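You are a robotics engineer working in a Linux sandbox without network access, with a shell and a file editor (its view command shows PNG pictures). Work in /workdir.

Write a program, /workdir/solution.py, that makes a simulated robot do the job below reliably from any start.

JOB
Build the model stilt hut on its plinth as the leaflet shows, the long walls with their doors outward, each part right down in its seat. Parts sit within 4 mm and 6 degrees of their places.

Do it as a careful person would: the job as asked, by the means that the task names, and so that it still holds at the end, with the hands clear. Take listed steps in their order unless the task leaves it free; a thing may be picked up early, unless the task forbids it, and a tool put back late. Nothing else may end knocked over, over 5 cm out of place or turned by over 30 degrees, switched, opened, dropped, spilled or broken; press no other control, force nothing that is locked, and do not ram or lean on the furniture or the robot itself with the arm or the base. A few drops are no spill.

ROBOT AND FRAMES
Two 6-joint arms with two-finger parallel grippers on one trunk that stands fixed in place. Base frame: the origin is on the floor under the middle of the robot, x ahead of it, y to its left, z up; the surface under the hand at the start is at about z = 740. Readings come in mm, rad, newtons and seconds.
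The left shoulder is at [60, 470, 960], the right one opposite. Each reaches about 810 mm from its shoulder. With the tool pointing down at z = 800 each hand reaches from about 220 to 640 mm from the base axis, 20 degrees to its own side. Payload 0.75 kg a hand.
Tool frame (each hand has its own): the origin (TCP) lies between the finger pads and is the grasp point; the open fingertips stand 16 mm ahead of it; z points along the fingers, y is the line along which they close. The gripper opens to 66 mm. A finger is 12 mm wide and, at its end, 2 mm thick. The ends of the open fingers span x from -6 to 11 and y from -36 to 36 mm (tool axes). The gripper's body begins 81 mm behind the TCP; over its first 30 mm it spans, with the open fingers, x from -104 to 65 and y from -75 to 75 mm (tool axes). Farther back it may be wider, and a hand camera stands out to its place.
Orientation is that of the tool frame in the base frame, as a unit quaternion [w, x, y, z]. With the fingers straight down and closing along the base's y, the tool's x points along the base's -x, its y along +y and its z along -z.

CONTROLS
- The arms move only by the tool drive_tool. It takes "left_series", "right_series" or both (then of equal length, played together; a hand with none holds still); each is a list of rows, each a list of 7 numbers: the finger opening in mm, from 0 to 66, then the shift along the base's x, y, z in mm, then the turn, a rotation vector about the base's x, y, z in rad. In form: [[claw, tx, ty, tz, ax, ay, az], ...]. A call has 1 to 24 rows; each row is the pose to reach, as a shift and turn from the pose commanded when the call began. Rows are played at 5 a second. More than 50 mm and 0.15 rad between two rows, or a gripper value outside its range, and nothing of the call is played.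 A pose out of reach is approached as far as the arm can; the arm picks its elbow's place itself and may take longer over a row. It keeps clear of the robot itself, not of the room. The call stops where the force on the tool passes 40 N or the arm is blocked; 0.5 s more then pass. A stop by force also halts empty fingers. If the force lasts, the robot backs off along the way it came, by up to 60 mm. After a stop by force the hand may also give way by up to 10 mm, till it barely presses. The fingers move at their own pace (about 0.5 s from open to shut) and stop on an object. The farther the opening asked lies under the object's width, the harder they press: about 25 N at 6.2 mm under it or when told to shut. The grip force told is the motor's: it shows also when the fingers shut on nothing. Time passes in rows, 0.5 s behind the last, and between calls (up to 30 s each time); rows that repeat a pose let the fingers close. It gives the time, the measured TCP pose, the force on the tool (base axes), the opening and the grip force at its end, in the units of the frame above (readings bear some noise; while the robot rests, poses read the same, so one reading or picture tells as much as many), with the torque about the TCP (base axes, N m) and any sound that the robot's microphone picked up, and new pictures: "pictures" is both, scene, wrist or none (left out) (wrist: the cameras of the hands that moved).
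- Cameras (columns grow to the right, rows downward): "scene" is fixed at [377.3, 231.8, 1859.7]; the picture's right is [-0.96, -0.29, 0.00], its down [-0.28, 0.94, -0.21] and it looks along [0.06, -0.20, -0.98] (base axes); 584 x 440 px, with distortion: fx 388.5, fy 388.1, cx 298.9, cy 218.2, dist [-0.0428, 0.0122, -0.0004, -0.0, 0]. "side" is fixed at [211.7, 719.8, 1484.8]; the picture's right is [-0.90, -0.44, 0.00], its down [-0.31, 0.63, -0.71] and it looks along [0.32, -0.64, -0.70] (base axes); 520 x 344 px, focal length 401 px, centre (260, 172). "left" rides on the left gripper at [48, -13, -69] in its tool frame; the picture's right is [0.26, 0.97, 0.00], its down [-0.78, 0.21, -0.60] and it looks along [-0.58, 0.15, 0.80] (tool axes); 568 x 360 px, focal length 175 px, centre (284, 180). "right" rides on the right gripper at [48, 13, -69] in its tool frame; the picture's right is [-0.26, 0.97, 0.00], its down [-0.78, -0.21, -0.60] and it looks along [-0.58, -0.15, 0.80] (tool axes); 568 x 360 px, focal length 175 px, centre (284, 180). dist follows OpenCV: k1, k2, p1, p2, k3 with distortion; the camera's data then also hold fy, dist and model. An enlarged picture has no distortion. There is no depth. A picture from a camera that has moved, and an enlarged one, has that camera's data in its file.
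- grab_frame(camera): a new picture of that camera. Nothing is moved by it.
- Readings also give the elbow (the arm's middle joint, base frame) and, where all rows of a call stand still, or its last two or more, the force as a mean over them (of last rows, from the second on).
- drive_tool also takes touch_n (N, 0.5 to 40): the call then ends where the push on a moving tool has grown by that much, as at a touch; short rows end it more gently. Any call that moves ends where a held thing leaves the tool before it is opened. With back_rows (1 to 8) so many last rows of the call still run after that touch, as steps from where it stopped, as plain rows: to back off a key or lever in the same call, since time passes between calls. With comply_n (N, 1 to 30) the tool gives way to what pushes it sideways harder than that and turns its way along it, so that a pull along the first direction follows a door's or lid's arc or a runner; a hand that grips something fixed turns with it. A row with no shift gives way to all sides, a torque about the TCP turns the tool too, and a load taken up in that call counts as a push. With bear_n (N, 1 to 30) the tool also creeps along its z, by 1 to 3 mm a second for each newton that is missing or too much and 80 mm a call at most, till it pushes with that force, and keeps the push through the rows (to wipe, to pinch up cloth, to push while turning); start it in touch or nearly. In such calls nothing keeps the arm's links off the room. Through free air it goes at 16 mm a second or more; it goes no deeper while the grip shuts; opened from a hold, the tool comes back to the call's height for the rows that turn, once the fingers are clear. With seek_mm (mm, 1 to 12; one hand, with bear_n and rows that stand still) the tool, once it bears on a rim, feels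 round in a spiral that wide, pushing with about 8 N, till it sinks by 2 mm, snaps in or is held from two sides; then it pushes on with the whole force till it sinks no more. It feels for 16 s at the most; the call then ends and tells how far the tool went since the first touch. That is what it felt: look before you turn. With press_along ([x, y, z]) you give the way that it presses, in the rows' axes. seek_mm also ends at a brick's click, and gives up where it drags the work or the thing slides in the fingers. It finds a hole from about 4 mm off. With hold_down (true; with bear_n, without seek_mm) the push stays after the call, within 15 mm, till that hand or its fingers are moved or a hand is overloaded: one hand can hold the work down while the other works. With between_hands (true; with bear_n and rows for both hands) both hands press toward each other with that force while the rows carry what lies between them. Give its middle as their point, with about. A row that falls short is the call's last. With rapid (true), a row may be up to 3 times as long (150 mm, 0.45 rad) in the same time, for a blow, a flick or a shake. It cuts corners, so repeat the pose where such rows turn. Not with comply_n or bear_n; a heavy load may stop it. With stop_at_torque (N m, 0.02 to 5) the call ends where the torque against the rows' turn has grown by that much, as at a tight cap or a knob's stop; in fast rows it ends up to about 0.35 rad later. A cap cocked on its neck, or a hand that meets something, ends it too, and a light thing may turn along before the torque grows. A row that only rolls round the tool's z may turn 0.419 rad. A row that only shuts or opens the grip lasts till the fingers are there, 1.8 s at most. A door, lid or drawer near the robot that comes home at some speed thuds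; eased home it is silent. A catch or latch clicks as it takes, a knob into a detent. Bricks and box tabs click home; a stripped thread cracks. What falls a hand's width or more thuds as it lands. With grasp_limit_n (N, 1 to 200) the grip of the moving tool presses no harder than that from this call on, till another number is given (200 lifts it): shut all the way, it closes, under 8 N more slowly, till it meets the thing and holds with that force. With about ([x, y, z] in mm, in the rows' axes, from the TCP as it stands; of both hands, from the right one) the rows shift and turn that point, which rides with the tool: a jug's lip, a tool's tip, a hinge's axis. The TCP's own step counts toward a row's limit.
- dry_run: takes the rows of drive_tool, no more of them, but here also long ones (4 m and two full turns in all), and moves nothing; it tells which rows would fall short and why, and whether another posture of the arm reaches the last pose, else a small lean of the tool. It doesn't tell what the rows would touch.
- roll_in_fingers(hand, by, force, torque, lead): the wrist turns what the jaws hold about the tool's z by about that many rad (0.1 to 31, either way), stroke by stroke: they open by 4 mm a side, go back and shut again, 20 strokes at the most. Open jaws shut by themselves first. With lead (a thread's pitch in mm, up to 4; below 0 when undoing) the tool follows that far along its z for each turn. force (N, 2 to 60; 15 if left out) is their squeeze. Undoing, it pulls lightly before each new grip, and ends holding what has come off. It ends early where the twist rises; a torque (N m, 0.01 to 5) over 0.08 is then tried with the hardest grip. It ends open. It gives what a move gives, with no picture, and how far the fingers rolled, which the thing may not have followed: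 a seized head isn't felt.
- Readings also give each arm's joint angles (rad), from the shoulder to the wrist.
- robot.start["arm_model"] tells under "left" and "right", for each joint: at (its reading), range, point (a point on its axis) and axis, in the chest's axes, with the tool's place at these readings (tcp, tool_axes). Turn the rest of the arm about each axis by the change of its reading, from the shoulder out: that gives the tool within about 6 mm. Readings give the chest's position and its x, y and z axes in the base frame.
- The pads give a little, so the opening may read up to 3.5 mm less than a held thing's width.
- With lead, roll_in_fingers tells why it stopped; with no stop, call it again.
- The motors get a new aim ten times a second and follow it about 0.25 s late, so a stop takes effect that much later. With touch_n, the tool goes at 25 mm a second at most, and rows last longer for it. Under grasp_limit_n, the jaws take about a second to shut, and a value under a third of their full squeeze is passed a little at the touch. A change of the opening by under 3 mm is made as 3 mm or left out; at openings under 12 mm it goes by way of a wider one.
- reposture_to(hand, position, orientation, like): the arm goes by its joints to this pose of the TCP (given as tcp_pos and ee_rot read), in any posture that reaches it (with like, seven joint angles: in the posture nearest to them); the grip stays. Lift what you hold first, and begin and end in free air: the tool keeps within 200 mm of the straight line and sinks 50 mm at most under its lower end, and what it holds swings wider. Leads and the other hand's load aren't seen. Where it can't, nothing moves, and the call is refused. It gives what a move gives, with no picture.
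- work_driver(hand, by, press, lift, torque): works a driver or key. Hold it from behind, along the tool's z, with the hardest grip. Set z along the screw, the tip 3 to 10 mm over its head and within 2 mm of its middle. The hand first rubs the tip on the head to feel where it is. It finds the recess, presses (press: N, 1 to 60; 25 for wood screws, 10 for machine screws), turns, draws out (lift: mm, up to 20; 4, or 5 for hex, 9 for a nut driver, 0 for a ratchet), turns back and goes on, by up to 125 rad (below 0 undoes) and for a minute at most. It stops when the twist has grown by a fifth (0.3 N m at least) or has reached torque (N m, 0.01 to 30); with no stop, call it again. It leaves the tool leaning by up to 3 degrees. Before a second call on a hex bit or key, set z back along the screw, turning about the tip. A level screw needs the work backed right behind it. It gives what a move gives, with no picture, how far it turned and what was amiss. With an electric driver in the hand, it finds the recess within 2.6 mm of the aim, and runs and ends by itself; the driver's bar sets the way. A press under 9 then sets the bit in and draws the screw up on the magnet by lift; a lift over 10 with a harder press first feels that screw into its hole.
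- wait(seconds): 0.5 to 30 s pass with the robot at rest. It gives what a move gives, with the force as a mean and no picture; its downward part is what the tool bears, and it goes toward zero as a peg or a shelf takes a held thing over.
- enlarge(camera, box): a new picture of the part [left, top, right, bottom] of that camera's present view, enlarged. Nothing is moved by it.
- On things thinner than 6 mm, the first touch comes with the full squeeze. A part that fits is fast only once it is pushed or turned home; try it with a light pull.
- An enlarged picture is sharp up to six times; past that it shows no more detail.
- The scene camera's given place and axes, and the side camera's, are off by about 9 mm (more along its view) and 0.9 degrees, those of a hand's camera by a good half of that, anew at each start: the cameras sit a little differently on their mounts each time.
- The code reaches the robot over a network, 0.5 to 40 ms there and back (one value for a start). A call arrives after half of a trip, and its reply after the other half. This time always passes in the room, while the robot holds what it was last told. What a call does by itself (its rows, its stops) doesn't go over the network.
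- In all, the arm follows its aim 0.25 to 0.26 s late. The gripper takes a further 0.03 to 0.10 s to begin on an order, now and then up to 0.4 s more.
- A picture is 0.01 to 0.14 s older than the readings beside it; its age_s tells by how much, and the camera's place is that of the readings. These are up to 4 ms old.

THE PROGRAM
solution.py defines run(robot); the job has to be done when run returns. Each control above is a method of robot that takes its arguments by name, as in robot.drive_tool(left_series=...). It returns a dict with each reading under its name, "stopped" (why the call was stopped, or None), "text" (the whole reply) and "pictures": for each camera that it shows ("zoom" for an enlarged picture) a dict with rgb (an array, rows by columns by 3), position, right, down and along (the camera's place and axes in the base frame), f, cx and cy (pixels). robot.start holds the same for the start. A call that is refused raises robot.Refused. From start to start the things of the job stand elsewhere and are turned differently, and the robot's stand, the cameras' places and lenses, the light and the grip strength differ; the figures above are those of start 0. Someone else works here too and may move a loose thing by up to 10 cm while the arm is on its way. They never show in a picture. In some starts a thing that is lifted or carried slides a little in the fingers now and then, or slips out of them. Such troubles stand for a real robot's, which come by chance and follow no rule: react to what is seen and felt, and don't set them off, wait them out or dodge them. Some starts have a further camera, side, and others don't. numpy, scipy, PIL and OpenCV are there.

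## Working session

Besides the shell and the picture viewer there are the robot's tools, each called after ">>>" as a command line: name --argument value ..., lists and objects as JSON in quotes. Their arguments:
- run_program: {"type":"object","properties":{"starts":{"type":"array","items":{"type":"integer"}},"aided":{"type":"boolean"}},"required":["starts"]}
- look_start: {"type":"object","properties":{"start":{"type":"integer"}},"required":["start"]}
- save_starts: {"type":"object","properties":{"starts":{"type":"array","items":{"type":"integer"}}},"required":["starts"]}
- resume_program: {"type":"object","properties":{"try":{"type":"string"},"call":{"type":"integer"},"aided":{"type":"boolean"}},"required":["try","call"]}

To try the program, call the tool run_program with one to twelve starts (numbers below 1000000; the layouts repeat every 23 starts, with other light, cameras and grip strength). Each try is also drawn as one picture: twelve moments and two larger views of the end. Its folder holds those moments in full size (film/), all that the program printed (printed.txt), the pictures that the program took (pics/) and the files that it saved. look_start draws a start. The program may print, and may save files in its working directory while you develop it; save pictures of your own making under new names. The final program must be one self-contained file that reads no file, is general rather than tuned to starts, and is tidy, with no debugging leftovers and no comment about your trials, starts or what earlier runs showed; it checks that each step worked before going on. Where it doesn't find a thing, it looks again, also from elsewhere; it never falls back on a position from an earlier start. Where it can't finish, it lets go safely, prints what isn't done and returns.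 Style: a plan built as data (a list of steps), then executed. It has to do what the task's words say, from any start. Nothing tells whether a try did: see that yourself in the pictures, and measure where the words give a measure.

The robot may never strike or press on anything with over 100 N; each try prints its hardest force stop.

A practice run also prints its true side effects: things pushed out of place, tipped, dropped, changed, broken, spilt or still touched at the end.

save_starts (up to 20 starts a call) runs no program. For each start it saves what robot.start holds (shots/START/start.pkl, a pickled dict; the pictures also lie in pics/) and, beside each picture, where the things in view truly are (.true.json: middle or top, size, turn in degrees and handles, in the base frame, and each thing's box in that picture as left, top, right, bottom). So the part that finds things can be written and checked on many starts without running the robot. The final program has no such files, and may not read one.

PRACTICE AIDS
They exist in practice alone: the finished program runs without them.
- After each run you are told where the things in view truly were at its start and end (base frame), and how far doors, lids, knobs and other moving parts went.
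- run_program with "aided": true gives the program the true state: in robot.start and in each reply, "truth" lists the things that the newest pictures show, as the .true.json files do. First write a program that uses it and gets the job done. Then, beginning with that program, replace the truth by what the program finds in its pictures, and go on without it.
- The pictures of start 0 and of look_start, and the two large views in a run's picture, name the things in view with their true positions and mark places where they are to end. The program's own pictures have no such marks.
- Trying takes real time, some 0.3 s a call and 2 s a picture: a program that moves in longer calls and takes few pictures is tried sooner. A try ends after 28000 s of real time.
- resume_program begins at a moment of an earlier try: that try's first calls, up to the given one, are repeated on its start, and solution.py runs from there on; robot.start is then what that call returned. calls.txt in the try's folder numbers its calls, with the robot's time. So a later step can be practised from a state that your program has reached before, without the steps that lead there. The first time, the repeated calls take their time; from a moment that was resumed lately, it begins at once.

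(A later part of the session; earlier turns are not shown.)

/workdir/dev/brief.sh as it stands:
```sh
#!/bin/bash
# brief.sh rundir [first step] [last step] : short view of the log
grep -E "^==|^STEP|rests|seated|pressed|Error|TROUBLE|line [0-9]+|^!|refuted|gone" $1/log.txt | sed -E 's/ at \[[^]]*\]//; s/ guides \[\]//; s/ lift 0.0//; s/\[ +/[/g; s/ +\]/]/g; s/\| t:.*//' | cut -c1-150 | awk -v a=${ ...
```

```bash
cd /workdir && cat dev/m9_hand.py
```

```text
from m8_plan import *
# ---------------------------------------------------------------- what one hand can do

FIRM, SOFT = 200, 1


def eased(first, last, rows):
    """So many steps between two sets of joint angles, shorter ones at both ends."""
    steps = np.minimum(np.minimum(np.arange(1, rows + 3), np.arange(rows + 2, 0, -1)), 3)
    return list(first + np.outer(np.cumsum(steps) / steps.sum(), last - first))


def overlap(part, tool):
    """How far the fingertips reach down past the top of a part."""
    return part.corners[:, 2].max() - placed_fingers(tool[None], [20])[0, :, 2].min()


class Hand(Arm):
    def __init__(self, site, name):
        super().__init__(site.robot, name)
        self.site, self.held, self.squeeze = site, None, FIRM
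        self.parking = self.aimed((80, 250, 1080), -85, 0, 0)

    def aimed(self, position, heading, tilt, roll):
        """A tool pose given for the left hand, in degrees, mirrored for the right one."""
        s = self.side
        return pose(np.multiply(position, (1, s, 1)), rot_z(s * heading * DEG) @ rot_y(math.pi - tilt * DEG) @ rot_z(s * roll * DEG))

    def relief(self, *without):
        return Relief([thing for thing in self.site.things if thing is not self.held and thing not in without] + [PLATFORM])

    def intrusion(self, relief, tools, margin, opening=0.0):
        """By how much the hand and what it holds would have to rise to be clear at each pose."""
        need = hand_lift(relief, self, tools, np.full(len(tools), max(self.width, opening)), margin)
        if self.held:
            need = np.maximum(need, relief.lift(placed(tools @ self.held.local, self.held.shape.start), margin, 1.0))
        return need

    # ---- moving

    def send(self, commands, **options):
        stopped = super().send(commands, **options)
        if self.held and self.width < 3:
            part, self.held = self.held, None
            self.site.forget(part)
            raise Trouble(f"the {part.name} has slipped out of the fingers")
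        return stopped

    def crossing(self, first, last):
        tools = [self.kinematics.forward(q) for q in np.linspace(first, last, 9)]
        gaps = np.array([gap_between(a, b) for a, b in zip(tools, tools[1:])])
        pace = max(np.linalg.norm(gaps[:, :3], axis=1).max() / 42, np.linalg.norm(gaps[:, 3:], axis=1).max() / 0.125)
        return eased(first, last, math.ceil(8 * pace))

    def route(self, goal, opening):
        """Joint angles that lead up, and those that lead across and down to a pose, no higher than it takes to clear everything."""
        relief, ends = self.relief(), (self.hand.world, goal)
        for level in np.arange(min(end[2, 3] for end in ends), 1150, 12):
            rises = [np.linspace(0, h, math.ceil(h / 14) + 1) for h in (max(level - end[2, 3], 0) for end in ends)]
            up, down = (np.array([lifted(self, end, h) for h in rise]) for end, rise in zip(ends, rises))
            first, last = (np.clip(self.joints(leg), LOWEST, HIGHEST) for leg in (up, down))
            across = self.crossing(first[-1], last[-1])
            tools = np.array([self.truth.tool(q) for q in np.linspace(first[-1], last[-1], 2 * len(across))])
            drawn_in = [tool for tool in down if norm(tool[:2, 3] - goal[:2, 3]) > 2]
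            if (self.intrusion(relief, tools, 12, opening).max() < -8
                    and (not drawn_in or self.intrusion(relief, np.array(drawn_in), 2, opening).max() < 0)):
                return [*first[1:], *first[1:][-1:]], [*across, *last[1:][-1:], *last[-2::-1]]
        raise Trouble("there is no free way for the hand")

    def travel(self, goal, opening=None):
        """Goes to a pose over all that stands in between; the fingers take a new opening once they are up."""
        opening = self.opening if opening is None else float(np.clip(opening, 0, WIDEST))
        (up, onward), self.bias = self.route(goal, opening), np.eye(4)
        if up and opening != self.opening:
            self.unhindered(self.follow(up))
            up = []
        self.opening = opening
        self.unhindered(self.follow(up + onward, hold=1))

    def unhindered(self, stopped):
        if stopped:
            raise Trouble(f"the {self.name} hand was stopped on its way")

    def move(self, goal, pace=5.0, learn=True):
        """Moves the tool along a straight line, by so many mm a row."""
        start = self.hand.world
        gap = gap_between(start, goal)
        count = math.ceil(max(norm(gap[:3]) / pace, norm(gap[3:]) / 0.05, 0.1))
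        self.unhindered(self.follow([self.joints(blend(start, goal, (i + 1) / count)) for i in range(count)], learn))

    def rise(self, height):
        self.move(lifted(self, self.hand.world, height), learn=False)

    def care(self, points):
        """How much each shift and turn of the tool matters when these points of it have to meet their places."""
        return 1 / np.array([0.4, 0.4, 1.2, 0.7 * DEG, 0.7 * DEG, min(0.8 * DEG, 0.8 / (norm(points[0] - points[-1]) + 1))])

    def miss(self, goal, points):
        return np.linalg.norm((apply(goal, points) - apply(self.hand.world, points))[:, :2], axis=1).max()

    def hover(self, goal, points, within, tries=4):
        """Creeps down to a pose till some points of the tool lie near enough to their places sideways."""
        while tries > 0:
            above = self.hand.world[2, 3] - goal[2, 3]
            if self.miss(goal, points) < within and -1.5 < above < 1.5:
                return
            self.unhindered(self.creep(raised(goal, 0.45 * above * (above > 5)), points.mean(0), self.care(points)))
            tries -= above < 5 or self.hand.world[2, 3] - goal[2, 3] > 0.85 * above
            note("  hover", self.miss(goal, points), self.hand.world[2, 3] - goal[2, 3])  # dev

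    def lower(self, goal, points, past=0.0, push=6.5):
        """Goes down in short steps to a pose or so far past it; tells how far above it the hand has come to rest."""
        above = aim = self.hand.world[2, 3] - goal[2, 3]
        while above > 0.7 - past and above - aim < push and aim > -past - 3.5:
            aim = max(min(aim, above) - 3.0, min(-past, aim - 1.5))
            stopped = self.creep(raised(goal, aim), points.mean(0), self.care(points) * (1, 1, 2, 1, 1, 1), learn=False)
            above = self.hand.world[2, 3] - goal[2, 3]
            note("  lower", aim, apply(self.hand.world, points.mean(0)) - apply(goal, points.mean(0)), gap_between(goal, self.hand.world)[3:] / DEG, np.array(self.reply[self.name + "_contact_force"]), stopped)  # dev
            if stopped:
                break
        return above

    def relax(self):
        """Stops pushing on what the hand touches."""
        self.send([self.q + self.slack.leads(np.zeros(6), self.commanded - self.q)])

    def set_opening(self, opening):
        self.opening = float(np.clip(opening, 0, WIDEST))
        self.send([self.commanded] * 2)

    def set_squeeze(self, newtons):
        if newtons != self.squeeze:
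            self.squeeze = newtons
            self.send([self.commanded] * 4, grasp_limit_n=newtons)

    def park(self):
        if norm(self.hand.world[:3, 3] - self.parking[:3, 3]) > 60:
            self.travel(self.parking)

    # ---- looking

    def look(self, point, sought, *doubts):
        """Corrects the poses of the hand, of the things near a point and, within the first doubt that will do, of the sought one.

        Tells how well the sought one's edges agree, and notes other things whose edges don't."""
        site = self.site
        shots = [site.hand_shot(self), site.hand_shot(self, point, 2.2)]
        known = [thing for thing in site.things if thing.name != "leaflet" and thing is not sought
                 and norm(thing.middle - point) < 170 + thing.shape.radius]
        others, given = site.things + self.fingers + [site.table], {thing: thing.local for thing in known + [sought]}
        free = {self.hand: spread(1.2, 0.3)}
        for thing in known:
            if thing.parent is None:
                free[thing] = planar(thing, 1.0, 0.3) if thing is site.plinth else planar(thing, 2.0, 2.0)
            elif thing is not self.held:
                thing.local, free[thing] = thing.home, spread(0.5, 0.5, 0.3, 0.6)
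        if known:
            Fit([(shots[0], known)], free, others).settle((6,))
        best = (-1.0,)
        for doubt in doubts:
            sought.local = given[sought]
            alone = Fit([(shot, [sought]) for shot in shots], {sought: doubt}, others, 3.0)
            support = alone.search((4.0, 2.0), 400, 200).settle((5, 3)).support(sought)[0]
            note("  alone", support, twist_between(given[sought], sought.local) * [1, 1, 1, 57, 57, 57])  # dev
            if support > best[0] + 0.06:
                best = support, sought.local, doubt
            if support > 0.9:
                break
        sought.local = given[sought]
        fit = Fit([(shot, known + [sought]) for shot in shots], {**free, sought: best[2]}, others)
        sought.local = best[1]
        support = fit.settle((4, 3)).support(sought)[0]
        show("look", fit)  # dev
        note("  each", [(t.name, t.parent is site.plinth, round(float(s), 2), int(n)) for t in known for s, n in [fit.support(t)] if n > 10 and s < 0.65])  # dev
        amiss = [thing for thing in known for share, count in [fit.support(thing)] if count > 40 and share < 0.35]
        site.suspects += [thing for thing in amiss if thing not in site.suspects]
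        for thing in amiss + [sought] * int(support < 0.45):
            thing.local = given[thing]
        seen, sought.doubt = self.hand.local, fit.covariance(sought)
        if fit.support(*known, sought)[0] > 0.55:
            self.truth.learn(self.q, self.camera.world, fit.covariance(self.hand) + spread(0.7, 0.15))
            self.bias = inverse(self.truth.tool(self.q)) @ seen
        self.update()
        note("  look", sought.name, np.array(fit.support(sought)), "all", np.array(fit.support(*known)), "bias", twist_between(np.eye(4), self.bias) * [1, 1, 1, 57, 57, 57], "sd", np.sqrt(np.diag(fit.covariance(sought))) * [1, 1, 1, 57, 57, 57])  # dev
        return support

    def behold(self, part, point, doubt):
        """Looks at a part that rests somewhere and may be so far off its pose, or askew; tells whether it is there."""
        level, askew = planar(part, doubt, 1.2 * doubt), planar(part, doubt, 1.2 * doubt, 0.7 * doubt, 1.3 * doubt)
        if part.parent is not None:
            level, askew = spread(0.7, 0.7), spread(0.7, 0.7, 0.3, doubt)
        part.sure = self.look(point, part, level, askew) > 0.55
        part.home = part.local
        return part.sure

    def plain_view(self, tool):
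        """A pose near this one in which the held part stands out well against what lies behind it."""
        part, site = self.held, self.site
        tools = np.array([lifted(self, shifted(tool, (x, y, 0)), z) for z in (0, 25) for x in (0, -24, 24) for y in (0, -24, 24)])
        fair = np.isfinite(strain(self, tools)) & (self.intrusion(self.relief(), tools, 7) < 0)
        shot = Shot(site.lenses[self.name], self.camera)
        outline = Outline(shot, [part], self.fingers)
        pixels = np.vstack([outline.pixel + step * outline.across for step in (-7, -3, 3, 7)])
        best = np.inf, tools[0]
        for option in tools[fair] if len(pixels) else ():
            shot.frame = Frame(option @ self.camera.local)
            behind = Hits(shot, [thing for thing in site.things if thing is not part], pixels).material
            alike = (behind != UNKNOWN) & (abs(PALETTE[behind] - PALETTE[part.shape.solids[0].material]).max(1) < 40)
            best = min(best, (alike.mean() + 0.0005 * norm(option[:3, 3] - tool[:3, 3]), option), key=lambda item: item[0])
        return best[1]

    # ---- taking and putting

    def free_opening(self, relief, tool, width, most):
        """The widest opening up to so much over a width at which the fingers keep clear at a pose."""
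        for extra in np.arange(most, 5, -2.0):
            opening = min(width + extra, WIDEST)
            if relief.lift(placed_fingers(tool[None], [opening]), 3, 0.0)[0] < 0:
                return opening
        return min(width + 5, WIDEST)

    def close_on(self, thing, entry, width, over):
        """Comes down from so far above a tool pose, given in a thing's frame, and shuts the fingers on so much of a width."""
        relief, pads = self.relief(thing), PAD_MIDDLE[None]
        opening = self.free_opening(relief, thing.world @ entry, width, 21)
        self.travel(lifted(self, thing.world @ entry, over + 22), opening)
        for doubt, height in ((5.0, over + 6), (1.5, min(over, 7))):
            if not self.behold(thing, apply(thing.world @ entry, PAD_MIDDLE), doubt):
                raise Trouble(f"the {thing.name} isn't where it was")
            if np.isinf(rate_tools(self, self.relief(thing), (thing.world @ entry)[None], np.array([width + 7]), 20, caution=0.4)[0][0]):
                raise Trouble(f"there is no room to take the {thing.name} this way")
            self.hover(raised(thing.world @ entry, height), pads, 1.5)
        if self.lower(thing.world @ entry, pads) > 3:
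            raise Trouble(f"the fingers don't get down to the {thing.name}")
        self.set_opening(0)
        note("  gripped", self.width, width, twist_between(thing.world @ entry, self.hand.world))  # dev
        if not -4.5 < self.width - width < 2.5:
            self.set_opening(opening)
            raise Trouble(f"the fingers don't hold the {thing.name}")

    def pick(self, part, grasp, entry, width):
        self.close_on(part, entry, width, overlap(part, part.world @ entry))
        off = twist_between(part.world @ entry, self.hand.world) * (1, 0, 1, 0, 1, 0)
        self.held, part.parent, part.local = part, self.hand, inverse(grasp @ nudge(off))
        part.doubt = self.play(0.7, 1.5, 0.3, 0.6) * (1 if np.allclose(grasp, entry) else 6)
        part.was = part.local  # dev
        self.rise(20)

    def play(self, shift, turn, across=0.1, askew=0.2):
        """The covariance of the held part's pose if it slides and turns so much between the pads."""
        sizes = [shift, across, shift, askew * DEG, turn * DEG, askew * DEG]
        return carried(np.diag(np.square(sizes)), inverse(self.held.local) @ pose(PAD_MIDDLE))

    def holding(self, place):
        """The tool pose that puts the held part at a place."""
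        return place @ inverse(self.held.local)

    def see_hold(self, *plays):
        """Finds how the part sits in the fingers now, having moved there by any of so many mm and degrees; tells whether it could."""
        part = self.held
        doubts = [part.doubt + self.play(*play) for play in plays]
        seen = self.look(apply(part.world, part.shape.middle * (1, 1, 0.3)), part, *doubts) > 0.45
        note("  in hand", twist_between(part.was, part.local) * [1, 1, 1, 57, 57, 57])  # dev
        return seen

    def check_hold(self, *plays):
        if not self.see_hold(*plays):
            raise Trouble(f"the {self.held.name} doesn't sit in the fingers as it should")
        if self.site.plinth in self.site.suspects:
            raise Trouble("the plinth isn't where it was")

    def bring(self, place):
        """Carries the held part to over a place and looks how it sits in the fingers."""
        self.travel(self.plain_view(lifted(self, self.holding(place), 16)))
        self.check_hold((0.1, 0.2), (4, 10))

    def align(self, aim, feet, within):
        """Brings these points of the held part just over their places, in the pose that aim tells as the pictures show it."""
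        self.move(lifted(self, self.holding(aim()), 12))
        self.hover(self.holding(raised(aim(), 6)), apply(self.held.local, feet), 2 * within, 2)
        self.check_hold((0.05, 0.1, 0.03, 0.05), (3, 6))
        self.hover(self.holding(raised(aim(), 2.2)), apply(self.held.local, feet), within)

    def sink(self, place, feet, past=0.0, push=6.5):
        """Lowers the held part to a place; tells how far above it it has come to rest."""
        return self.lower(self.holding(place), apply(self.held.local, feet), past, push)

    def release(self):
        part = self.held
        self.relax()
        opening, self.held = self.free_opening(self.relief(), self.hand.world, self.width + 0.5, 17), None
        part.attach(None)
        self.set_opening(opening)
        self.set_squeeze(FIRM)
        self.rise(overlap(part, self.hand.world) + 8)

    def put_down(self, place):
        part, middle = self.held, self.held.shape.middle[None]
        self.bring(place)
        self.align(lambda: place, middle, 2.5)
        above = self.sink(place, middle, 1.5)
        note("  rests", above)  # dev
        self.release()
        part.local = place
        if not self.behold(part, part.middle, 3.0):
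            raise Trouble(f"the {part.name} hasn't stayed where it was put")

    def feel_down(self, place):
        """Puts the held part down by touch, where it may not be seen well."""
        part = self.held
        self.travel(lifted(self, self.holding(place), 45))
        self.see_hold((0.5, 1), (4, 10), (10, 25, 1, 3))
        self.move(lifted(self, self.holding(place), 25))
        self.sink(place, part.shape.middle[None], 10.0)
        self.release()
        part.local, part.sure = place, False

    def press(self, part, touch, push):
        """Pushes a part down to its home with the shut fingertips; touch is their pose in its frame."""
        self.travel(lifted(self, part.world @ touch, 25), 0.0)
        self.look(apply(part.world @ touch, TIP), part, spread(0.7, 0.7, 1, 1))
        self.hover(raised(part.world @ touch, 3), TIP[None], 1.2)
        rise = apply(part.local @ touch, TIP)[2] - apply(part.home @ touch, TIP)[2]
        above = self.lower(raised(part.world @ touch, -rise), TIP[None], 1.0, push)
        note("  pressed", rise, above)  # dev
        self.rise(20)
        self.set_opening(30)
```

```bash
cd /workdir && cat dev/m11_build.py; cat dev/harness.py
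```

```text
from m10_choose import *
# ---------------------------------------------------------------- the job

TOUR = [((380, 300, 960), -30, 0, 0), ((420, 120, 950), -45, 25, 80), ((470, 200, 960), 0, 30, -100),
        ((400, 60, 950), -80, 30, 0), ((450, 250, 950), -20, 20, 160)]
SEARCH = [((480, 260, 960), 0, 0, 0), ((480, 260, 960), -90, 0, 0), ((400, 330, 960), 90, 0, 0), ((330, 230, 1000), -40, 0, 180),
          ((470, 60, 1000), -60, 25, 90)]
TALLEST = TABLE_Z + 125


class Builder:
    def __init__(self, robot):
        self.site = Site(robot)
        self.hands = [Hand(self.site, name) for name in ("left", "right")]
        self.planner, self.stages = Planner(self.site, self.hands), leaflet_stages()
        self.seats = [seat for stage in self.stages for seat in stage]

    def use(self, hand):
        for other in self.hands:
            if other is not hand:
                other.park()
        return hand

    @property
    def loose(self):
        return [part for part in self.site.named(*KIT) if part.parent is not self.site.plinth]

    # ---- finding out where things are

    def survey(self):
        for hand in self.hands:
            hand.repost(hand.joints(hand.parking))
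        self.site.things.clear()
        self.site.first_survey()
        return True

    def calibrate(self, hand):
        self.use(hand).travel(hand.aimed((400, 330, 1000), -20, 0, 0))
        sightings = 0
        for opening in (30, WIDEST):
            hand.set_opening(opening)
            self.site.sight_fingers(hand)
        for view in TOUR:
            hand.travel(hand.aimed(*view))
            sightings += self.site.sight_room(hand)
        return sightings >= 3

    def go_to_see(self, part):
        """Takes a hand to where its camera has a part in view; tells which, if any."""
        top = np.r_[part.middle[:2], max(part.corners[:, 2].max() + 30, TALLEST)]
        hand, tool = self.planner.pointing([top], (0, 40, 90, 150), 50, 10)
        if hand:
            self.use(hand).travel(tool, 50)
        return hand

    def examine(self):
        """Takes a close look at the doubtful parts and forgets those that aren't there."""
        for part in [part for part in self.loose if not part.sure]:
            hand = self.go_to_see(part)
            note("== examine", part.name, part.world[:3, 3])  # dev
            if hand and not hand.behold(part, part.middle, 5.0):
                note("  refuted")  # dev
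                self.site.forget(part)
                self.site.refuted.append(part)

    def take_stock(self):
        """Brings the map up to date: from above and then, for what that doesn't show, with the hands' cameras."""
        site = self.site
        self.use(None)
        tints = site.panorama("scene", site.scene)
        site.follow_plinth(tints)
        site.check(tints)
        site.suspects = [thing for thing in site.suspects if thing.parent is site.plinth]
        for _ in range(3):
            site.complete(tints)
            refuted = len(site.refuted)
            self.examine()
            if len(site.refuted) == refuted:
                break
        for hand, view in itertools.product(self.hands, SEARCH):
            if not site.whole:
                tool = hand.aimed(*view)
                self.use(hand).travel(lifted(hand, tool, max(hand.intrusion(hand.relief(), tool[None], 12, WIDEST)[0] + 30, 0)), WIDEST)
                note("== search", hand.name, view)  # dev
                if site.sight_room(hand):
                    site.complete(site.panorama(hand.name, Frame(hand.camera.world)), hand.fingers)
                    self.examine()
        site.refuted.clear()
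        return site.whole

    def regroup(self):
        """Puts down what a hand still holds and finds out again where everything is."""
        for hand in self.hands:
            hand.set_squeeze(FIRM)
            hand.relax()
            if hand.held:
                hand.feel_down(self.planner.refuge(hand))
            elif hand.opening < hand.width - 2:
                hand.set_opening(hand.width + 8)
        self.take_stock()

    # ---- seating parts

    def guided(self, seat, variant):
        """A seat's place, shifted and turned as the parts that guide it are seen to stand."""
        if not seat.guides:
            return self.site.plinth.world @ variant
        given = np.array([(x, y, variant[2, 3] + seat.depth) for _, (x, y) in seat.guides])
        seen = np.array([apply(guide.part.local @ inverse(guide.part.home), point) for (guide, _), point in zip(seat.guides, given)])
        turn = rot_z(math.asin(np.cross(unit(given[1] - given[0]), unit(seen[1] - seen[0]))[2]))
        return self.site.plinth.world @ pose((seen.mean(0) - turn @ given.mean(0)) * (1, 1, 0), turn) @ variant

    def insert(self, hand, seat, variant):
        """Sinks the held part into its seat, as deep as the fingers have room for, and lets go once it is seen to be in."""
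        part = hand.held
        feet = np.array([apply(inverse(variant), (x, y, variant[2, 3])) for _, (x, y) in seat.guides] or [(0, 0, 0)])
        mouth = lambda: raised(self.guided(seat, variant), seat.depth)
        for _ in range(6):
            hand.bring(mouth())
            tool = hand.holding(self.guided(seat, variant))[None]
            (cost,), (lift,) = rate_tools(hand, hand.relief(), tool, np.array([hand.width + 5]), seat.depth + 8, seat.spare, 0.4)
            if np.isinf(cost):
                raise Trouble(f"there is no room to seat the {seat.label} as it is held")
            hand.align(mouth, feet, 0.8)
            place, stop = self.guided(seat, variant), max(lift, (seat.depth - 3.2) * seat.tippy)
            hand.set_squeeze(SOFT if seat.tippy else FIRM)
            felt = hand.sink(raised(place, stop), feet, 1.5 * (stop == 0), 3.0 if seat.tippy else 6.5) + stop
            hand.check_hold((0.3, 0.5), (2, 4))
            seen = apply(inverse(self.guided(seat, variant)) @ part.world, feet)
            note("  rests", felt, "seen", (seen - feet).round(1).tolist(), "lift", lift, "guides", [round(float(apply(g.part.local @ inverse(g.part.home), (x, y, variant[2, 3]))[2] - variant[2, 3]), 1) for g, (x, y) in seat.guides])  # dev
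            if max(felt, seen[:, 2].max()) < max(stop + 2, 0.45 * seat.depth):
                break
            hand.rise(seat.depth - felt + 10)
            hand.set_squeeze(FIRM)
        else:
            raise Trouble(f"the {seat.label} doesn't go in")
        if stop > lift:
            hand.sink(raised(place, lift + 0.5), feet, 0.0, 3.0)
        hand.release()
        part.parent, part.local, part.home, seat.part = self.site.plinth, variant, variant, part
        self.settle(hand, seat)

    def unseat(self, seat):
        """Takes the part of a seat, and those that it guides, for loose ones again."""
        for other in self.seats:
            if other.part and seat in dict(other.guides):
                self.unseat(other)
        seat.part.attach(None)
        seat.part.sure, seat.part = False, None

    def settle(self, hand, seat):
        """Makes sure that a part is right down in its seat: presses it home if need be, or else takes it for loose."""
        part = seat.part
        for leniency in (1.0, 1.4, 1.6):
            support = hand.look(part.middle, part, spread(0.7, 0.7, 1, 1), spread(1, 1.5, 6, 4), spread(5, 8, 8, 10))
            off = abs(twist_between(part.home, part.local)) / (2.2, 2.2, 1.8, 3 * DEG, 3 * DEG, 3 * DEG) / leniency
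            off[5] *= part.name != "stilt"
            note("  seated", support, twist_between(part.home, part.local) * [1, 1, 1, 57, 57, 57])  # dev
            if support > 0.45 and off.max() < 1:
                return
            if support < 0.45 or off[[0, 1, 5]].max() * leniency > 1.6 or leniency == 1.6:
                break
            top = apply(part.world, (0, 0, seat.top))
            hand, tool = self.planner.pointing([top + 5 * UP], (0,), 0, 20)
            if not hand:
                break
            self.use(hand).press(part, inverse(part.world) @ raised(tool, -5), 2.5 if seat.tippy else 5.5)
        self.unseat(seat)
        raise Trouble(f"the {seat.label} isn't right in its seat")

    def follow_up(self):
        """Sees to the things that a look has found amiss."""
        site = self.site
        if any(thing.parent is not site.plinth for thing in site.suspects if thing in site.things):
            note("== suspects", [thing.name for thing in site.suspects])  # dev
            self.take_stock()
        for seat in self.seats[::-1]:
            if seat.part in site.suspects and not any(other.part and seat in dict(other.guides) for other in self.seats):
                note("== suspect", seat.label)  # dev
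                hand = self.go_to_see(seat.part)
                if hand:
                    self.settle(hand, seat)
        site.suspects.clear()

    def next_carry(self):
        """The carry that best furthers the leaflet's first unfinished step; what lies on other things goes first."""
        planner, loose = self.planner, self.loose
        seats = next(seats for stage in self.stages if (seats := [seat for seat in stage if not seat.part]))
        seats.sort(key=lambda seat: -(self.site.plinth.world @ seat.place)[0, 3])
        fitting = lambda seat, parts: [part for part in parts if part.name == seat.kind]
        litter = [part for part in loose if part.parent is None and part.corners[:, 2].min() > TABLE_Z + 8
                  or cv2.intersectConvexConvex(footprint(part), footprint(self.site.plinth))[0] > 150]
        litter.sort(key=lambda part: -part.middle[2])
        wanted = [part for seat in seats for part in fitting(seat, loose)]
        apart = lambda part: min((np.linalg.norm(part.corners[:, None] - other.corners, axis=2).min() for other in wanted), default=np.inf)
        neighbours = sorted((part for part in loose if part not in wanted and part.parent is None and apart(part) < 80), key=apart)
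        options = itertools.chain(
            (planner.toward(seat, litter) for seat in seats if len(litter) == 1 and fitting(seat, litter)),
            (planner.aside(part) for part in litter),
            (planner.toward(seat, fitting(seat, loose)) for seat in seats),
            (planner.aside(part, [Body("room", CLEARING, other.world) for other in wanted]) for part in neighbours))
        for carry in options:
            if np.isfinite(carry.cost):
                return carry
        raise Trouble(f"no part can be brought to the place of the {seats[0].label}")

    def make(self, carry):
        hand = self.use(carry.hand)
        note("==", carry.seat.label if carry.seat else "RELAY " + carry.part.name, hand.name, "cost", carry.cost, "tilt", lean_of(-carry.grasp) / DEG, "at", carry.grasp[:3, 3], "" if np.allclose(carry.grasp, carry.entry) else "LEANED", "t", max(h.reply["t"] for h in self.hands))  # dev
        hand.pick(carry.part, carry.grasp, carry.entry, carry.width)
        if carry.seat:
            self.insert(hand, carry.seat, carry.place)
        else:
            hand.put_down(carry.place)

    def build(self, count):
        """Makes one carry toward having so many parts in their seats; tells whether they are."""
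        seated = lambda: sum(seat.part is not None for seat in self.seats) >= count
        if not seated():
            self.make(self.next_carry())
        self.follow_up()
        return seated()

    def finish(self):
        self.use(None)
        return True


Step = collections.namedtuple("Step", "title act arguments")


def make_plan(builder):
    """The steps of the job; each one's act tells whether it is done, and is repeated till it is."""
    plan = [Step("look over the table", builder.survey, ())]
    plan += [Step(f"find out where the {hand.name} hand truly is", builder.calibrate, (hand,)) for hand in builder.hands]
    plan += [Step("find all the parts", builder.take_stock, ())]
    plan += [Step(f"seat part {i + 1} ({seat.kind})", builder.build, (i + 1,)) for i, seat in enumerate(builder.seats)]
    return plan + [Step("take the hands clear", builder.finish, ())]


def carry_out(builder, step):
    """Repeats a step till it is done, regrouping after any trouble; tells whether it got done."""
    troubles, shaken = 0, False
    for _ in range(30):
        try:
            if shaken:
                builder.regroup()
            shaken, builder.planner.whim = False, 0.3 * troubles
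            if step.act(*step.arguments):
                return True
        except Trouble as trouble:
            print(f"{step.title}: {trouble}")
            note("TROUBLE", trouble)  # dev
            troubles, shaken = troubles + 1, bool(builder.site.named("plinth"))
            if troubles > 8:
                break
    return False
"dev runner with checkpoints"
import pickle, glob, os, traceback, time, json
import m3_kit, tracing
class P(pickle.Pickler):
    def persistent_id(s,o):
        if o is s.robot: return 'robot'
        for k,v in m3_kit.SHAPES.items():
            if o is v: return 'shape:'+k
class U(pickle.Unpickler):
    def persistent_load(s,i): return s.robot if i=='robot' else m3_kit.SHAPES[i[6:]]
def save(robot,obj,name):
    with open(name,'wb') as f: p=P(f); p.robot=robot; p.dump(obj)
def load(robot,name):
    with open(name,'rb') as f: u=U(f); u.robot=robot; return u.load()
class Counting:
    "wraps the robot, counts calls"
    def __init__(s,robot,n=0): s._r=robot; s.n=n; s.start=robot.start; s.Refused=robot.Refused; s.truth=robot.start.get('truth')
    def __getattr__(s,k):
        f=getattr(s._r,k)
        def g(**a):
            s.n+=1; r=f(**a); s.truth=r.get('truth',s.truth)
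            if r.get('stopped') or 'sound' in r.get('text','') or 'heard' in r.get('text',''): tracing.note('! call',s.n,k,repr(r.get('stopped')),'|',r['text'][:330].replace('\n',' / '))
            return r
        return g
```

```bash
cd /workdir && ls runs | tail -5; bash dev/brief.sh runs/032_start4 4 30 | cut -c1-1500
```

```text
030_start7
031_start4
031_start7
032_start16
032_start4

4 c56 |== back right stilt left cost 2.25 tilt 40.0 t 93.4 | rests -0.55 seen [[1.1, -1.2, -0.4]] | seated 0.92 [0.52 -0.19 -0.35 0.68 0.26 -0.02]
5 c100 |== back left stilt left cost 1.27 tilt 23.0 t 133.5 | rests -1.56 seen [[1.1, -0.8, -0.3]] | seated 0.89 [0.34 -0.03 -0.27 0.58 0.1 -0.]
6 c145 |== front right stilt left cost 1.3 tilt 23.0 t 171.8 | rests -0.31 seen [[1.3, -0.7, -0.3]] | seated 0.94 [0.21 0.06 -0.07 0.09 0.28 0.02]
7 c187 |== front left stilt left cost 0.82 tilt 12.0 t 208.3 | rests 17.98 seen [[4.3, -1.4, 18.5]] | rests 0.09 seen [[1.1, -0.3, 0.1]] | seated 0.9 [0.09 0.23 -0.29 0.08 0.02 0.]
8 c247 |== right beam left cost 3.35 tilt 46.0 t 257.8 | rests -0.28 seen [[0.4, -1.7, 0.0], [-2.0, -1.6, 0.0]] guides [-0.0, -0.0] | seated 0.9 [0.46 -0.56 -0.18 0.1 -1.06 0.18]
9 c296 |== left beam left cost 2.26 tilt 23.0 t 299.4 | rests -0.22 seen [[-1.2, -2.0, 0.1], [-1.8, -2.0, 0.1]] guides [0.0, 0.0] | seated 0.96 [0.27 -0.25 -0.18 -0.18 -0.81 -0.04]
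10 c339 |== back deck board left cost 3.05 tilt 40.0 t 332.1 | rests 0.97 seen [[0.6, 1.0, 1.1], [0.7, -0.7, 1.8]] guides [0.1, -0.4] | seated 0.89 [0.08 -0.33 0.14 0.16 0.16 1.19]
11 c382 |== front deck board left cost 3.5 tilt 23.0 t 369.8 | rests 6.71 seen [[0.3, 1.1, 6.6], [0.3, -0.1, 6.3]] lift 7.31 guides [-0.1, 0.1] | seated 0.96 [-0.35 0.38 0.03 -0.07 -0.09 -0.01]
12 c422 |== RELAY wall right cost 5.76 tilt 0.0 t 416.3 | rests -0.09 |== suspects ['end'] | gone end [372.91 -46.11 740.] -0.44 |== examine end [337.92 29.07 760.65] |== back long wall left cost 2.71 tilt 40.0 t 463.5 | rests -0.06 seen [[-1.2, -0.2, 0.6], [-1.2, -0.5, -0.3]] guides [0.0, -0.0] | seated 0.79 [-0.18 -0.27 0.9 -0.05 0.04 0.15]
13 c514 |== front long wall right cost 3.4 tilt 51.0 t 501.5 | rests 11.72 seen [[-0.4, 1.5, 10.4], [-0.4, 1.0, 12.1]] guides [0.0, 0.0] | rests 14.88 seen [[-1.3, 1.0, 14.6], [-1.3, 1.3, 13.6]] guides [0.0, 0.0] | rests -0.37 seen [[-0.1, 0.1, 1.1], [-0.1, 0.1, 0.4]] guides [0.0, 0.0] | seated 0.69 [-0.26 -0.4 0.2 -0.5 -0.17 -0.09]
14 c588 |== right end wall right cost 3.6 tilt 51.0 t 558.5 | rests 15.09 seen [[1.4, -1.1, 14.9], [-0.5, -1.2, 17.3]] lift 15.4 guides [0.0, 0.2] | seated 0.91 [0.32 -0.1 0.13 0.65 -0.49 0.64]
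15 c638 |== RELAY end left cost 7.59 tilt 43.97 t 616.2 | rests -1.61 |== left end wall left cost 1.44 tilt 23.0 t 650.9 | rests 46.18 seen [[-0.7, 3.5, 46.9], [-0.7, 3.5, 45.8]] guides [0.2, 0.0] | rests 44.76 seen [[-0.2, 1.4, 43.2], [-0.2, 1.4, 44.9]] guides [0.2, 0.1] | rests 44.91 seen [[-0.1, 0.1, 44.1], [-0.4, 0.1, 45.4]] guides [0.1, 0.1] | rests 44.95 seen [[-0.6, -1.2, 43.4], [-0.3, -1.2, 45.4]] guides [0.2, 0.1] | rests 44.1 seen [[-0.2, 1.6, 42.4], [0.7, 1.7, 44.7]] guides [0.2, 0.1] | rests 49.19 seen [[-0.7, -0.4, 49.5], [-0.3, -0.4, 49.3]] guides [0.0, 0.0] |TROUBLE the left end wall doesn't go in | gone end [539.21 210.99 740.] 0.7 |== search left ((480, 260, 960), 0, 0, 0) |== examine end [555.38 190.03 760.65] |== RELAY end left cost 11.19 tilt 58.0 LEANED t 794.1 | rests -1.12 |== left end wall left cost 1.83 tilt 23.0 t 837.7 | rests 48.79 seen [[-0.0, 0.1, 47.9], [0.6, 0.1, 49.7]] guides [0.1, 0.2] | rests 48.89 seen [[1.6, 1.4, 49.1], [2.1, 1.4, 50.2]] guides [-0.0, 0.2] | rests 49.71 seen [[-0.0, 1.1, 49.2], [0.5, 1.1, 50.1]] guides [0.1, 0.3] | rests 51.44 seen [[0.8, 0.5, 49.5], [0.9, 0.5, 50.1]] guides [-0.0, 0.3] | rests 50.19 seen [[-0.2, 0.4, 49.5], [0.1, 0.4, 50.1]] guides [0.1, 0.3] | rests 48.35 seen [[1.1, -1.4, 47.3], [0.9, -1.4, 48.4]] guides [-0.0, 0.3] |TROUBLE the left end wall doesn't go in |== examine end [534.55 235.92 740.] |== left end wall left cost 2.8 tilt 23.0 t 962.2 | rests 2.44 seen [[-0.1, -0.5, 0.6], [0.1, -0.5, 0.7]] guides
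16 c1072 |== right railing right cost 3.17 tilt 32.0 t 1010.4 | rests 4.61 seen [[-0.8, -0.6, 4.6], [-1.1, -0.6, 4.0]] guides [0.0, -0.1] | seated 0.96 [0.15 -0.38 1.56 0.21 -0.26 0.07]
17 c1107 |== RELAY railing right cost 6.12 tilt 0.0 t 1039.8 | rests -0.18 |== left railing left cost 1.78 tilt 12.0 t 1076.8 | rests 7.73 seen [[1.0, 0.7, 8.0], [1.2, 0.7, 8.2]] guides [0.1, 0.0] | rests 5.29 seen [[0.4, -0.4, 4.9], [0.0, -0.4, 5.1]] guides [0.1, 0.0] | seated 0.89 [0.17 0.23 0.24 -0.27 0.58 0.02]
18 c1200 |== right roof half right cost 2.69 tilt 51.0 t 1128.1 | rests -0.03 seen [[-0.2, -0.2, 0.7], [0.3, -0.2, 2.4]] guides [-0.1, -0.0] | seated 0.92 [0.1 0.26 0.49 -0.45 0.05 0.56]
19 c1243 |== RELAY roof right cost 5.91 tilt 12.0 t 1166.0 | rests 0.52 |== left roof half left cost 2.13 tilt 32.0 t 1209.8 |! call 1309 drive_tool 'stopped in row 6 (left hand): the held thing left the tool; the commanded pose is now the measured one'  |TROUBLE the roof has slipped out of the fingers |== left roof half left cost 2.3 tilt 32.0 t 1238.4 | rests 2.46 seen [[0.4, -1.2, 2.3], [-0.7, -1.1, 1.0]] guides [0.0, 0.0] | seated 0.87 [0.65 -0.42 0.51 0.28 0.48 -0.4]
20 c1367 |== stairs left cost 0.91 tilt 23.0 t 1289.2 | rests 5.54 seen [[0.9, 0.8, 6.0]] | rests 1.05 seen [[0.9, 0.4, 1.0]] | seated 0.81 [0.28 0.49 -0.26 -0.49 -0.16 -0.04]
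21 c1431 |== boat right cost 1.5 tilt 23.0 t 1356.8 | rests -0.1 seen [[-0.6, 0.0, 0.2]] | seated 0.97 [-0.6 -0.14 0.54 0.55 0.19 -0.12]
22 c1474 |== flagpole left cost 0.59 tilt 0.0 t 1400.0 | rests -1.12 seen [[1.1, 0.6, -1.1]] | seated 0.88 [0.11 -0.23 -0.11 0.14 -0.03 0.3]
23 c1522
```

```bash
cd /workdir && bash dev/brief.sh runs/032_start16 4 30 | cut -c1-900; cat dev/tracing.py
```

```text
4 c58 |== back left stilt left cost 1.5 tilt 32.0 t 93.0 | rests -0.7 seen [[1.3, -1.2, -0.7]] | seated 0.93 [0.46 0. -0.07 0.36 0.19 0.04]
5 c102 |== front left stilt left cost 0.82 tilt 12.0 t 135.0 | rests 2.88 seen [[0.6, -0.5, 3.3]] | seated 0.88 [0.07 -0.07 -0.28 -0.02 0. -0.01]
6 c144 |== back right stilt left cost 1.1 tilt 23.0 t 172.5 | rests -0.01 seen [[1.4, -0.6, 0.3]] | seated 0.93 [0.29 0.32 -0.44 0.09 0.07 0.01]
7 c186 |== front right stilt left cost 0.7 tilt 12.0 t 209.9 | rests -0.17 seen [[0.9, -0.4, -0.3]] | seated 0.91 [0.22 -0.06 0.06 0.31 0.45 0.]
8 c235 |== left beam left cost 1.24 tilt 12.0 t 252.7 |TROUBLE there is no room to take the beam this way |== left beam left cost 1.58 tilt 23.0 t 270.2 | rests 0.41 seen [[2.0, -2.8, 0.1], [2.9, -2.8, 0.8]] guides [0.0, 0.0] | seated 0.92 [0.29 -0.08 0.24 -0.27 0.32 0.37]
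9 c300 |== right beam left cost 2.39 tilt 32.0 t 314.1 | rests -0.13 seen [[1.4, -2.7, 0.2], [1.9, -2.7, 0.1]] guides [0.0, 0.0] | seated 0.95 [0.22 -0.32 -0.31 0.35 0.45 0.16]
10 c344 |== back deck board left cost 2.98 tilt 40.0 t 353.1 | rests 0.09 seen [[0.8, 2.6, 0.9], [0.8, 0.2, -0.1]] guides [-0.0, 0.0] | seated 0.95 [0.41 0.37 -0.03 -0.7 0.43 -0.48]
11 c388 |== front deck board left cost 2.97 tilt 12.0 t 401.2 | rests 8.62 seen [[-0.2, 0.5, 8.8], [-0.2, 0.8, 9.9]] lift 8.19 guides [-0.1, 0.0] | seated 0.96 [0.13 0.26 0.13 -0.01 -0.08 -0.24]
12 c423 |== back long wall right cost 0.55 tilt 12.0 t 441.3 | rests 4.09 seen [[2.6, 1.0, 6.9], [2.8, 0.7, 1.2]] guides [0.0, 0.0] | rests 0.66 seen [[1.5, -0.1, 0.0], [1.5, -0.0, 0.2]] guides [0.0, 0.0] | seated 0.66 [-0.01 -0.14 0.44 -0.01 -0.06 0.24]
13 c483 |== front long wall right cost 1.01 tilt 23.0 t 487.4 | rests 1.32 seen [[-1.8, -1.5, 2.5], [-1.8, -0.9, 1.0]] guides [0.0, 0.0] | seated 0.82 [-0.04 -0.65 1.16 -0.12 0.41 0.08]
14 c532 |== left end wall right cost 2.43 tilt 32.0 t 537.9 | rests 29.71 seen [[-0.3, -0.5, 29.3], [-0.4, -0.5, 29.5]] guides [0.1, 0.2] | rests 18.25 seen [[-0.3, 0.1, 16.5], [-0.6, 0.1, 18.7]] guides [0.5, 0.1] | seated 0.84 [0.63 -0.11 0.81 -0.07 -0.37 0.31]
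15 c598 |== right end wall right cost 0.94 tilt 12.0 t 599.7 | rests 0.71 seen [[-0.3, -0.2, 1.0], [-1.0, -0.2, -0.0]] guides [-0.1, -0.0] | seated 0.95 [-0.22 0.55 0.06 -0.47 -0.11 0.28]
16 c656 |== left railing right cost 3.85 tilt 40.0 t 649.5 | rests 3.5 seen [[-0.1, -1.1, 3.7], [-0.0, -1.1, 3.6]] guides [-0.2, 0.5] | seated 0.89 [0.03 -0.57 0.98 -0.16 -0.75 0.34]
17 c697 |== right railing right cost 1.31 tilt 0.0 t 691.2 | rests 3.32 seen [[0.1, -0.2, 3.6], [0.0, -0.2, 4.3]] guides [-0.5, -0.0] | seated 0.91 [2.64 -0.05 -1. 0.81 -5.15 0.38] |! call 749 drive_tool None  | pressed -1.63 -1.09 | seated 0.81 [-1.92 1.3 -4.23 -0.41 -7.59 1.22] | pressed -3.31 -0.79 | seated 0.82 [-5.93 2.59 -3.19 -0.48 -6.66 -0.28] |TROUBLE the right railing isn't right in its seat |== examine railing [343.12 -7.58 830.51] |== right railing right cost 1.5 tilt 0.0 t 766.2 | rests 4.48 seen [[0.0, 0.0, 4.8], [0.7, 0.0, 4.5]] guides [-0.1, 0.1] |! call 818 drive_tool None  | seated 0.7 [1.67 0.2 6.14 -0.46 -6.58 -5.43] |TROUBLE the right railing isn't right in its seat |== examine railing [354.01 -8.53 839.78] |TROUBLE no part can be brought to the place of the right railing |TROUBLE no part can be brought to the place of the right railing |TROUBLE no part can be brough
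import numpy as np, cv2, os, time
np.set_printoptions(suppress=True,precision=2,linewidth=200)
_out=None; count=[0]; T0=time.time(); quiet=[False]
def note(*a):
    global _out
    if quiet[0]: print(*a); return
    if _out is None: _out=open('log.txt','w')
    print(*[round(float(x),2) if isinstance(x,(float,np.floating)) else x for x in a],file=_out,flush=True)
def draw(o,k):
    im=cv2.resize(o.shot.rgb,None,fx=k,fy=k,interpolation=cv2.INTER_CUBIC).copy()
    for p,f,s in zip(o.pixel,getattr(o,'found',np.ones(len(o.body))),o.signed):
        c=((0,255,0) if s else (0,255,255)) if f>.5 else ((255,0,0) if s else (255,0,255)); q=(p+.5)*k-.5
        cv2.circle(im,(int(round(q[0]*8)),int(round(q[1]*8))),6,c,-1,shift=3)
    return im
def show(name,fit):
    os.makedirs('fits',exist_ok=True); count[0]+=1
    ims=[draw(o,1) for o in fit.outlines]
    if not ims: return
    h=max(i.shape[0] for i in ims); im=np.hstack([np.pad(i,((0,h-i.shape[0]),(0,0),(0,0))) for i in ims])
    cv2.imwrite('fits/%03d_%s.jpg'%(count[0],name),im[...,::-1],[cv2.IMWRITE_JPEG_QUALITY,92]); note('  #%d %s t%d'%(count[0],name,time.time()-T0))
```

```bash
cd /workdir && awk '/^STEP 15/,/^STEP 16/' runs/032_start4/log.txt | grep -vE "crept|each" | sed -n 30,150p | cut -c1-190
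```

```text
  #102 look t673
  look end [  0.73 127.84] all [0.99 5.  ] bias [-0.13  0.1   0.1  -0.01 -0.02 -0.01] sd [0.12 0.26 0.35 0.31 0.18 0.18]
  in hand [ 0.09  0.02 -2.96  2.27  0.56  0.34]
  hover 0.2 0.42
  lower -0.38 [ 0.72  0.4  -0.02] [ 0.76 -0.03  0.04] [-1.2  0.2  4.7] None
  lower -1.88 [ 0.32  0.21 -1.91] [0.79 0.01 0.02] [-2.8 -0.9  4.3] None
  rests -1.61
  alone 0.74 [-0.92  0.33 -0.    0.    0.01 -2.88]
  alone 0.87 [-0.7  -3.16 -2.63 -2.86 -0.44 -2.22]
  #103 look t679
  look end [ 0.88 73.56] all [ 0.88 61.92] bias [-0.5  -0.45 -0.25  0.06 -0.14 -0.1 ] sd [1.11 1.13 1.49 1.23 0.49 0.58]
== left end wall left cost 1.44 tilt 23.0 at [ 0.    1.28 51.6 ]  t 650.9
  alone 0.59 [-1.08  4.78  0.18 -0.02 -0.05  0.82]
  alone 0.85 [ 0.27 -0.26 -0.84 -4.13 -1.88  0.03]
  #104 look t684
  look end [ 0.84 58.64] all [ 0.91 25.  ] bias [ 0.32  0.02  0.07  0.02  0.06 -0.04] sd [1.29 1.73 1.4  1.17 0.67 0.65]
  hover 0.74 7.56
  hover 0.99 2.24
  hover 0.85 -1.03
  alone 0.69 [-0.3   0.82  0.09 -0.    0.06 -0.6 ]
  alone 0.85 [ 0.06  1.7  -1.81  2.03 -0.39 -0.89]
  #105 look t686
  look end [ 0.85 86.76] all [ 0.94 16.  ] bias [-0.45 -0.22 -0.44  0.13  0.04 -0.06] sd [0.92 1.07 0.79 0.71 0.44 0.43]
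  hover 1.29 7.04
  hover 0.55 3.03
  hover 1.93 -0.56
  hover 2.28 -0.08
  hover 0.74 -0.89
  lower 3.11 [-0.48 -0.47  3.9 ] [-0.42  0.92 -0.82] [-1.3  0.9  4.5] None
  lower 0.11 [-0.99 -0.59  0.05] [-0.51  1.13 -0.72] [-2.8 -1.1  3.8] None
  gripped 12.8 13.9 [-0.64 -0.34  0.54  0.02 -0.02  0.  ]
  alone 0.68 [-0.08  0.2  -0.19  0.28 -0.55  0.57]
  alone 0.68 [-0.07  0.1  -0.41  0.41 -0.52  0.58]
  #106 look t698
  look end [  0.68 169.4 ] all [  0.8 890.6] bias [ 0.4   0.07 -0.08  0.09 -0.   -0.02] sd [0.16 0.33 0.39 0.38 0.23 0.38]
  in hand [-0.09  0.15 -0.26  0.3  -0.49  0.53]
  hover 0.51 -1.63
  hover 0.91 -0.91
  alone 0.66 [ 0.04  0.13  0.16 -0.04 -0.14  0.12]
  alone 0.71 [ 0.02 -0.83  1.16 -1.71 -0.23  0.23]
  #107 look t701
  look end [  0.65 166.04] all [  0.8  841.68] bias [ 0.39  0.16  0.25  0.1  -0.26 -0.04] sd [0.12 0.31 0.34 0.33 0.17 0.3 ]
  in hand [-0.06  0.23 -0.16  0.28 -0.6   0.62]
  hover 0.71 -0.39
  lower 48.61 [ 0.96 -0.26 51.04] [-0.22 -0.65 -0.12] [ 14.8 -14.9   0.6] None
  lower 45.61 [ 0.65 -0.41 47.47] [-0.26 -0.6  -0.15] [ 14.2 -13.9  -0.4] None
  lower 42.61 [ 0.7  -0.33 45.88] [-0.41 -0.65 -0.06] [ 7.3 -6.4 -0.7] None
  lower 39.61 [ 1.28 -1.45 45.98] [-0.56 -0.88 -0.45] [ 13.5 -12.9   3.9] None
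  lower 36.61 [ 2.64 -1.67 46.22] [-0.85 -1.32 -0.58] [ 11.9 -11.8   5.4] None
  alone 0.73 [ 0.02  1.07  0.11  0.67 -0.15  0.01]
  alone 0.86 [-0.01  4.01  0.76  2.45 -0.32  0.16]
  #108 look t708
  look end [  0.85 168.92] all [  0.81 920.6 ] bias [ 1.53  0.76  0.14  0.01 -0.31 -0.14] sd [0.12 0.71 0.4  0.64 0.16 0.27]
  in hand [-0.11  4.02  0.5   2.66 -0.85  0.77]
  rests 46.18 seen [[-0.7, 3.5, 46.9], [-0.7, 3.5, 45.8]] lift 0.0 guides [0.2, 0.0]
  alone 0.75 [ 0.03 -0.11  0.2  -0.29 -0.15  0.05]
  alone 0.8 [ 0.03 -4.2   1.86 -4.93 -0.08  0.07]
  #109 look t715
  look end [  0.74 180.6 ] all [  0.79 728.04] bias [-0.14 -0.15 -0.08  0.12 -0.36 -0.05] sd [0.11 0.5  0.3  0.45 0.16 0.24]
  in hand [-0.08  3.93  0.65  2.45 -1.    0.79]
  hover 0.87 0.92
  alone 0.75 [-0.03  0.14  0.17 -0.06 -0.06 -0.1 ]
  alone 0.78 [-0.04 -3.9   1.76 -4.62  0.03  0.  ]
  #110 look t717
  look end [  0.76 199.6 ] all [  0.82 813.2 ] bias [-0.02 -0.13  0.14  0.13 -0.36 -0.07] sd [0.08 0.39 0.25 0.35 0.13 0.2 ]
  in hand [-0.11  4.07  0.8   2.41 -1.04  0.71]
  hover 1.35 3.7
  hover 0.18 -1.64
  hover 1.05 -1.11
  hover 1.26 2.68
  lower 51.68 [-0.48  0.52 49.5 ] [-0.19 -0.31 -0.05] [ 2.9 -1.6 -4.7] None
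  lower 46.5 [-0.34 -0.04 45.99] [-0.44 -0.55 -0.35] [ 14.6 -13.4   1.2] None
  lower 42.99 [ 0.59 -0.26 45.96] [-0.73 -1.07 -0.36] [ 12.  -12.8   4.1] None
  lower 39.99 [ 1.97 -1.1  45.95] [-0.91 -1.43 -0.46] [ 8.2 -8.5  6.6] None
  lower 36.99 [ 0.09 -0.9  44.76] [-0.76 -1.33 -0.44] [-8.2  7.5  4.3] None
  alone 0.91 [ 0.13 -0.04 -0.27 -0.46 -0.19  0.12]
  #111 look t729
  look end [  0.91 173.92] all [  0.82 936.64] bias [ 0.7   0.12  0.18  0.04 -0.39 -0.26] sd [0.1  0.51 0.3  0.49 0.16 0.21]
  in hand [ 0.01  4.02  0.54  1.98 -1.21  0.8 ]
  rests 44.76 seen [[-0.2, 1.4, 43.2], [-0.2, 1.4, 44.9]] lift 0.0 guides [0.2, 0.1]
  alone 0.77 [ 0.09 -0.3  -0.02 -0.33 -0.09  0.12]
  alone 0.79 [ 0.1  -5.37  1.99 -6.1  -0.1   0.02]
  #112 look t735
  look end [  0.77 188.24] all [  0.82 788.64] bias [-0.16 -0.19  0.31  0.09 -0.32  0.01] sd [0.1  0.27 0.27 0.32 0.16 0.21]
  in hand [ 0.08  3.76  0.52  1.69 -1.3   0.89]
  hover 0.8 0.5
  alone 0.75 [-0.    0.04  0.06 -0.08 -0.03 -0.01]
  alone 0.77 [-0.02 -5.02  1.92 -5.7   0.   -0.08]
  #113 look t737
  look end [  0.75 202.64] all [  0.82 809.36] bias [-0.1  -0.09  0.25  0.1  -0.38  0.05] sd [0.08 0.26 0.25 0.3  0.13 0.18]
  in hand [ 0.08  3.78  0.57  1.62 -1.32  0.88]
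  hover 0.18 1.01
  lower 50.01 [-0.32  0.27 49.04] [-0.25  0.01 -0.27] [ 14.8 -15.1   0.3] None
  lower 46.03 [ 0.27 -0.47 48.81] [-0.44 -0.18 -0.31] [ 12.3 -11.7   2.1] None
  lower 43.03 [ 0.2  -0.27 46.45] [-0.46 -0.2  -0.3 ] [ 13.5 -11.1   1.2] None
  lower 40.03 [ 0.76 -0.09 45.14] [-0.57 -0.64 -0.12] [ 13.3 -12.4   2.3] None
  lower 37.03 [ 0.97 -0.13 44.91] [-1.01 -1.34 -0.59] [ 10.3 -10.3   5.3] None
  alone 0.88 [-0.07  0.17  0.07 -0.05  0.04 -0.05]
  alone 0.87 [-0.07 -0.38  0.98 -1.38 -0.04 -0.08]
  #114 look t745
  look end [  0.88 175.04] all [  0.79 924.4 ] bias [ 0.35 -0.14  0.25  0.07 -0.35 -0.02] sd [0.1  0.47 0.3  0.48 0.16 0.2 ]
  in hand [ 0.01  3.91  0.62  1.56 -1.27  0.84]
  rests 44.91 seen [[-0.1, 0.1, 44.1], [-0.4, 0.1, 45.4]] lift 0.0 guides [0.1, 0.1]
  alone 0.74 [ 0.03  0.26 -0.06  0.25 -0.01  0.09]
  alone 0.77 [ 0.07 -4.91  2.65 -6.18 -0.02  0.05]
  #115 look t752
  look end [  0.75 187.92] all [  0.8  761.04] bias [-0.2  -0.17  0.23  0.08 -0.27  0.01] sd [0.1  0.29 0.27 0.33 0.16 0.21]
  in hand [ 0.04  4.19  0.57  1.81 -1.29  0.92]
  hover 0.36 0.87
  alone 0.75 [-0.04 -0.02  0.05 -0.06  0.03 -0.02]
  alone 0.77 [-0.03 -5.46  2.23 -6.18  0.05 -0.08]
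  #116 look t754
  look end [  0.75 202.64] all [  0.81 802.52] bias [-0.27 -0.19 -0.04  0.1  -0.29 -0.01] sd [0.08 0.28 0.26 0.32 0.13 0.18]
  in hand [ 0.    4.17  0.6   1.77 -1.26  0.89]
  hover 0.55 2.92
  hover 1.07 -2.41
  hover 0.83 0.47
  hover 0.63 0.13
  lower 49.13 [ 0.44  0.17 48.91] [-0.08 -0.75 -0.1 ] [ 13.7 -13.2  -0.5] None
  lower 45.93 [ 1.05 -0.58 47.39] [-0.37 -0.92 -0.03] [ 12.8 -12.4   0.7] None
  lower 42.93 [ 0.98 -0.14 45.07] [-0.33 -1.08  0.05] [ 13.  -13.5   2.1] None
```

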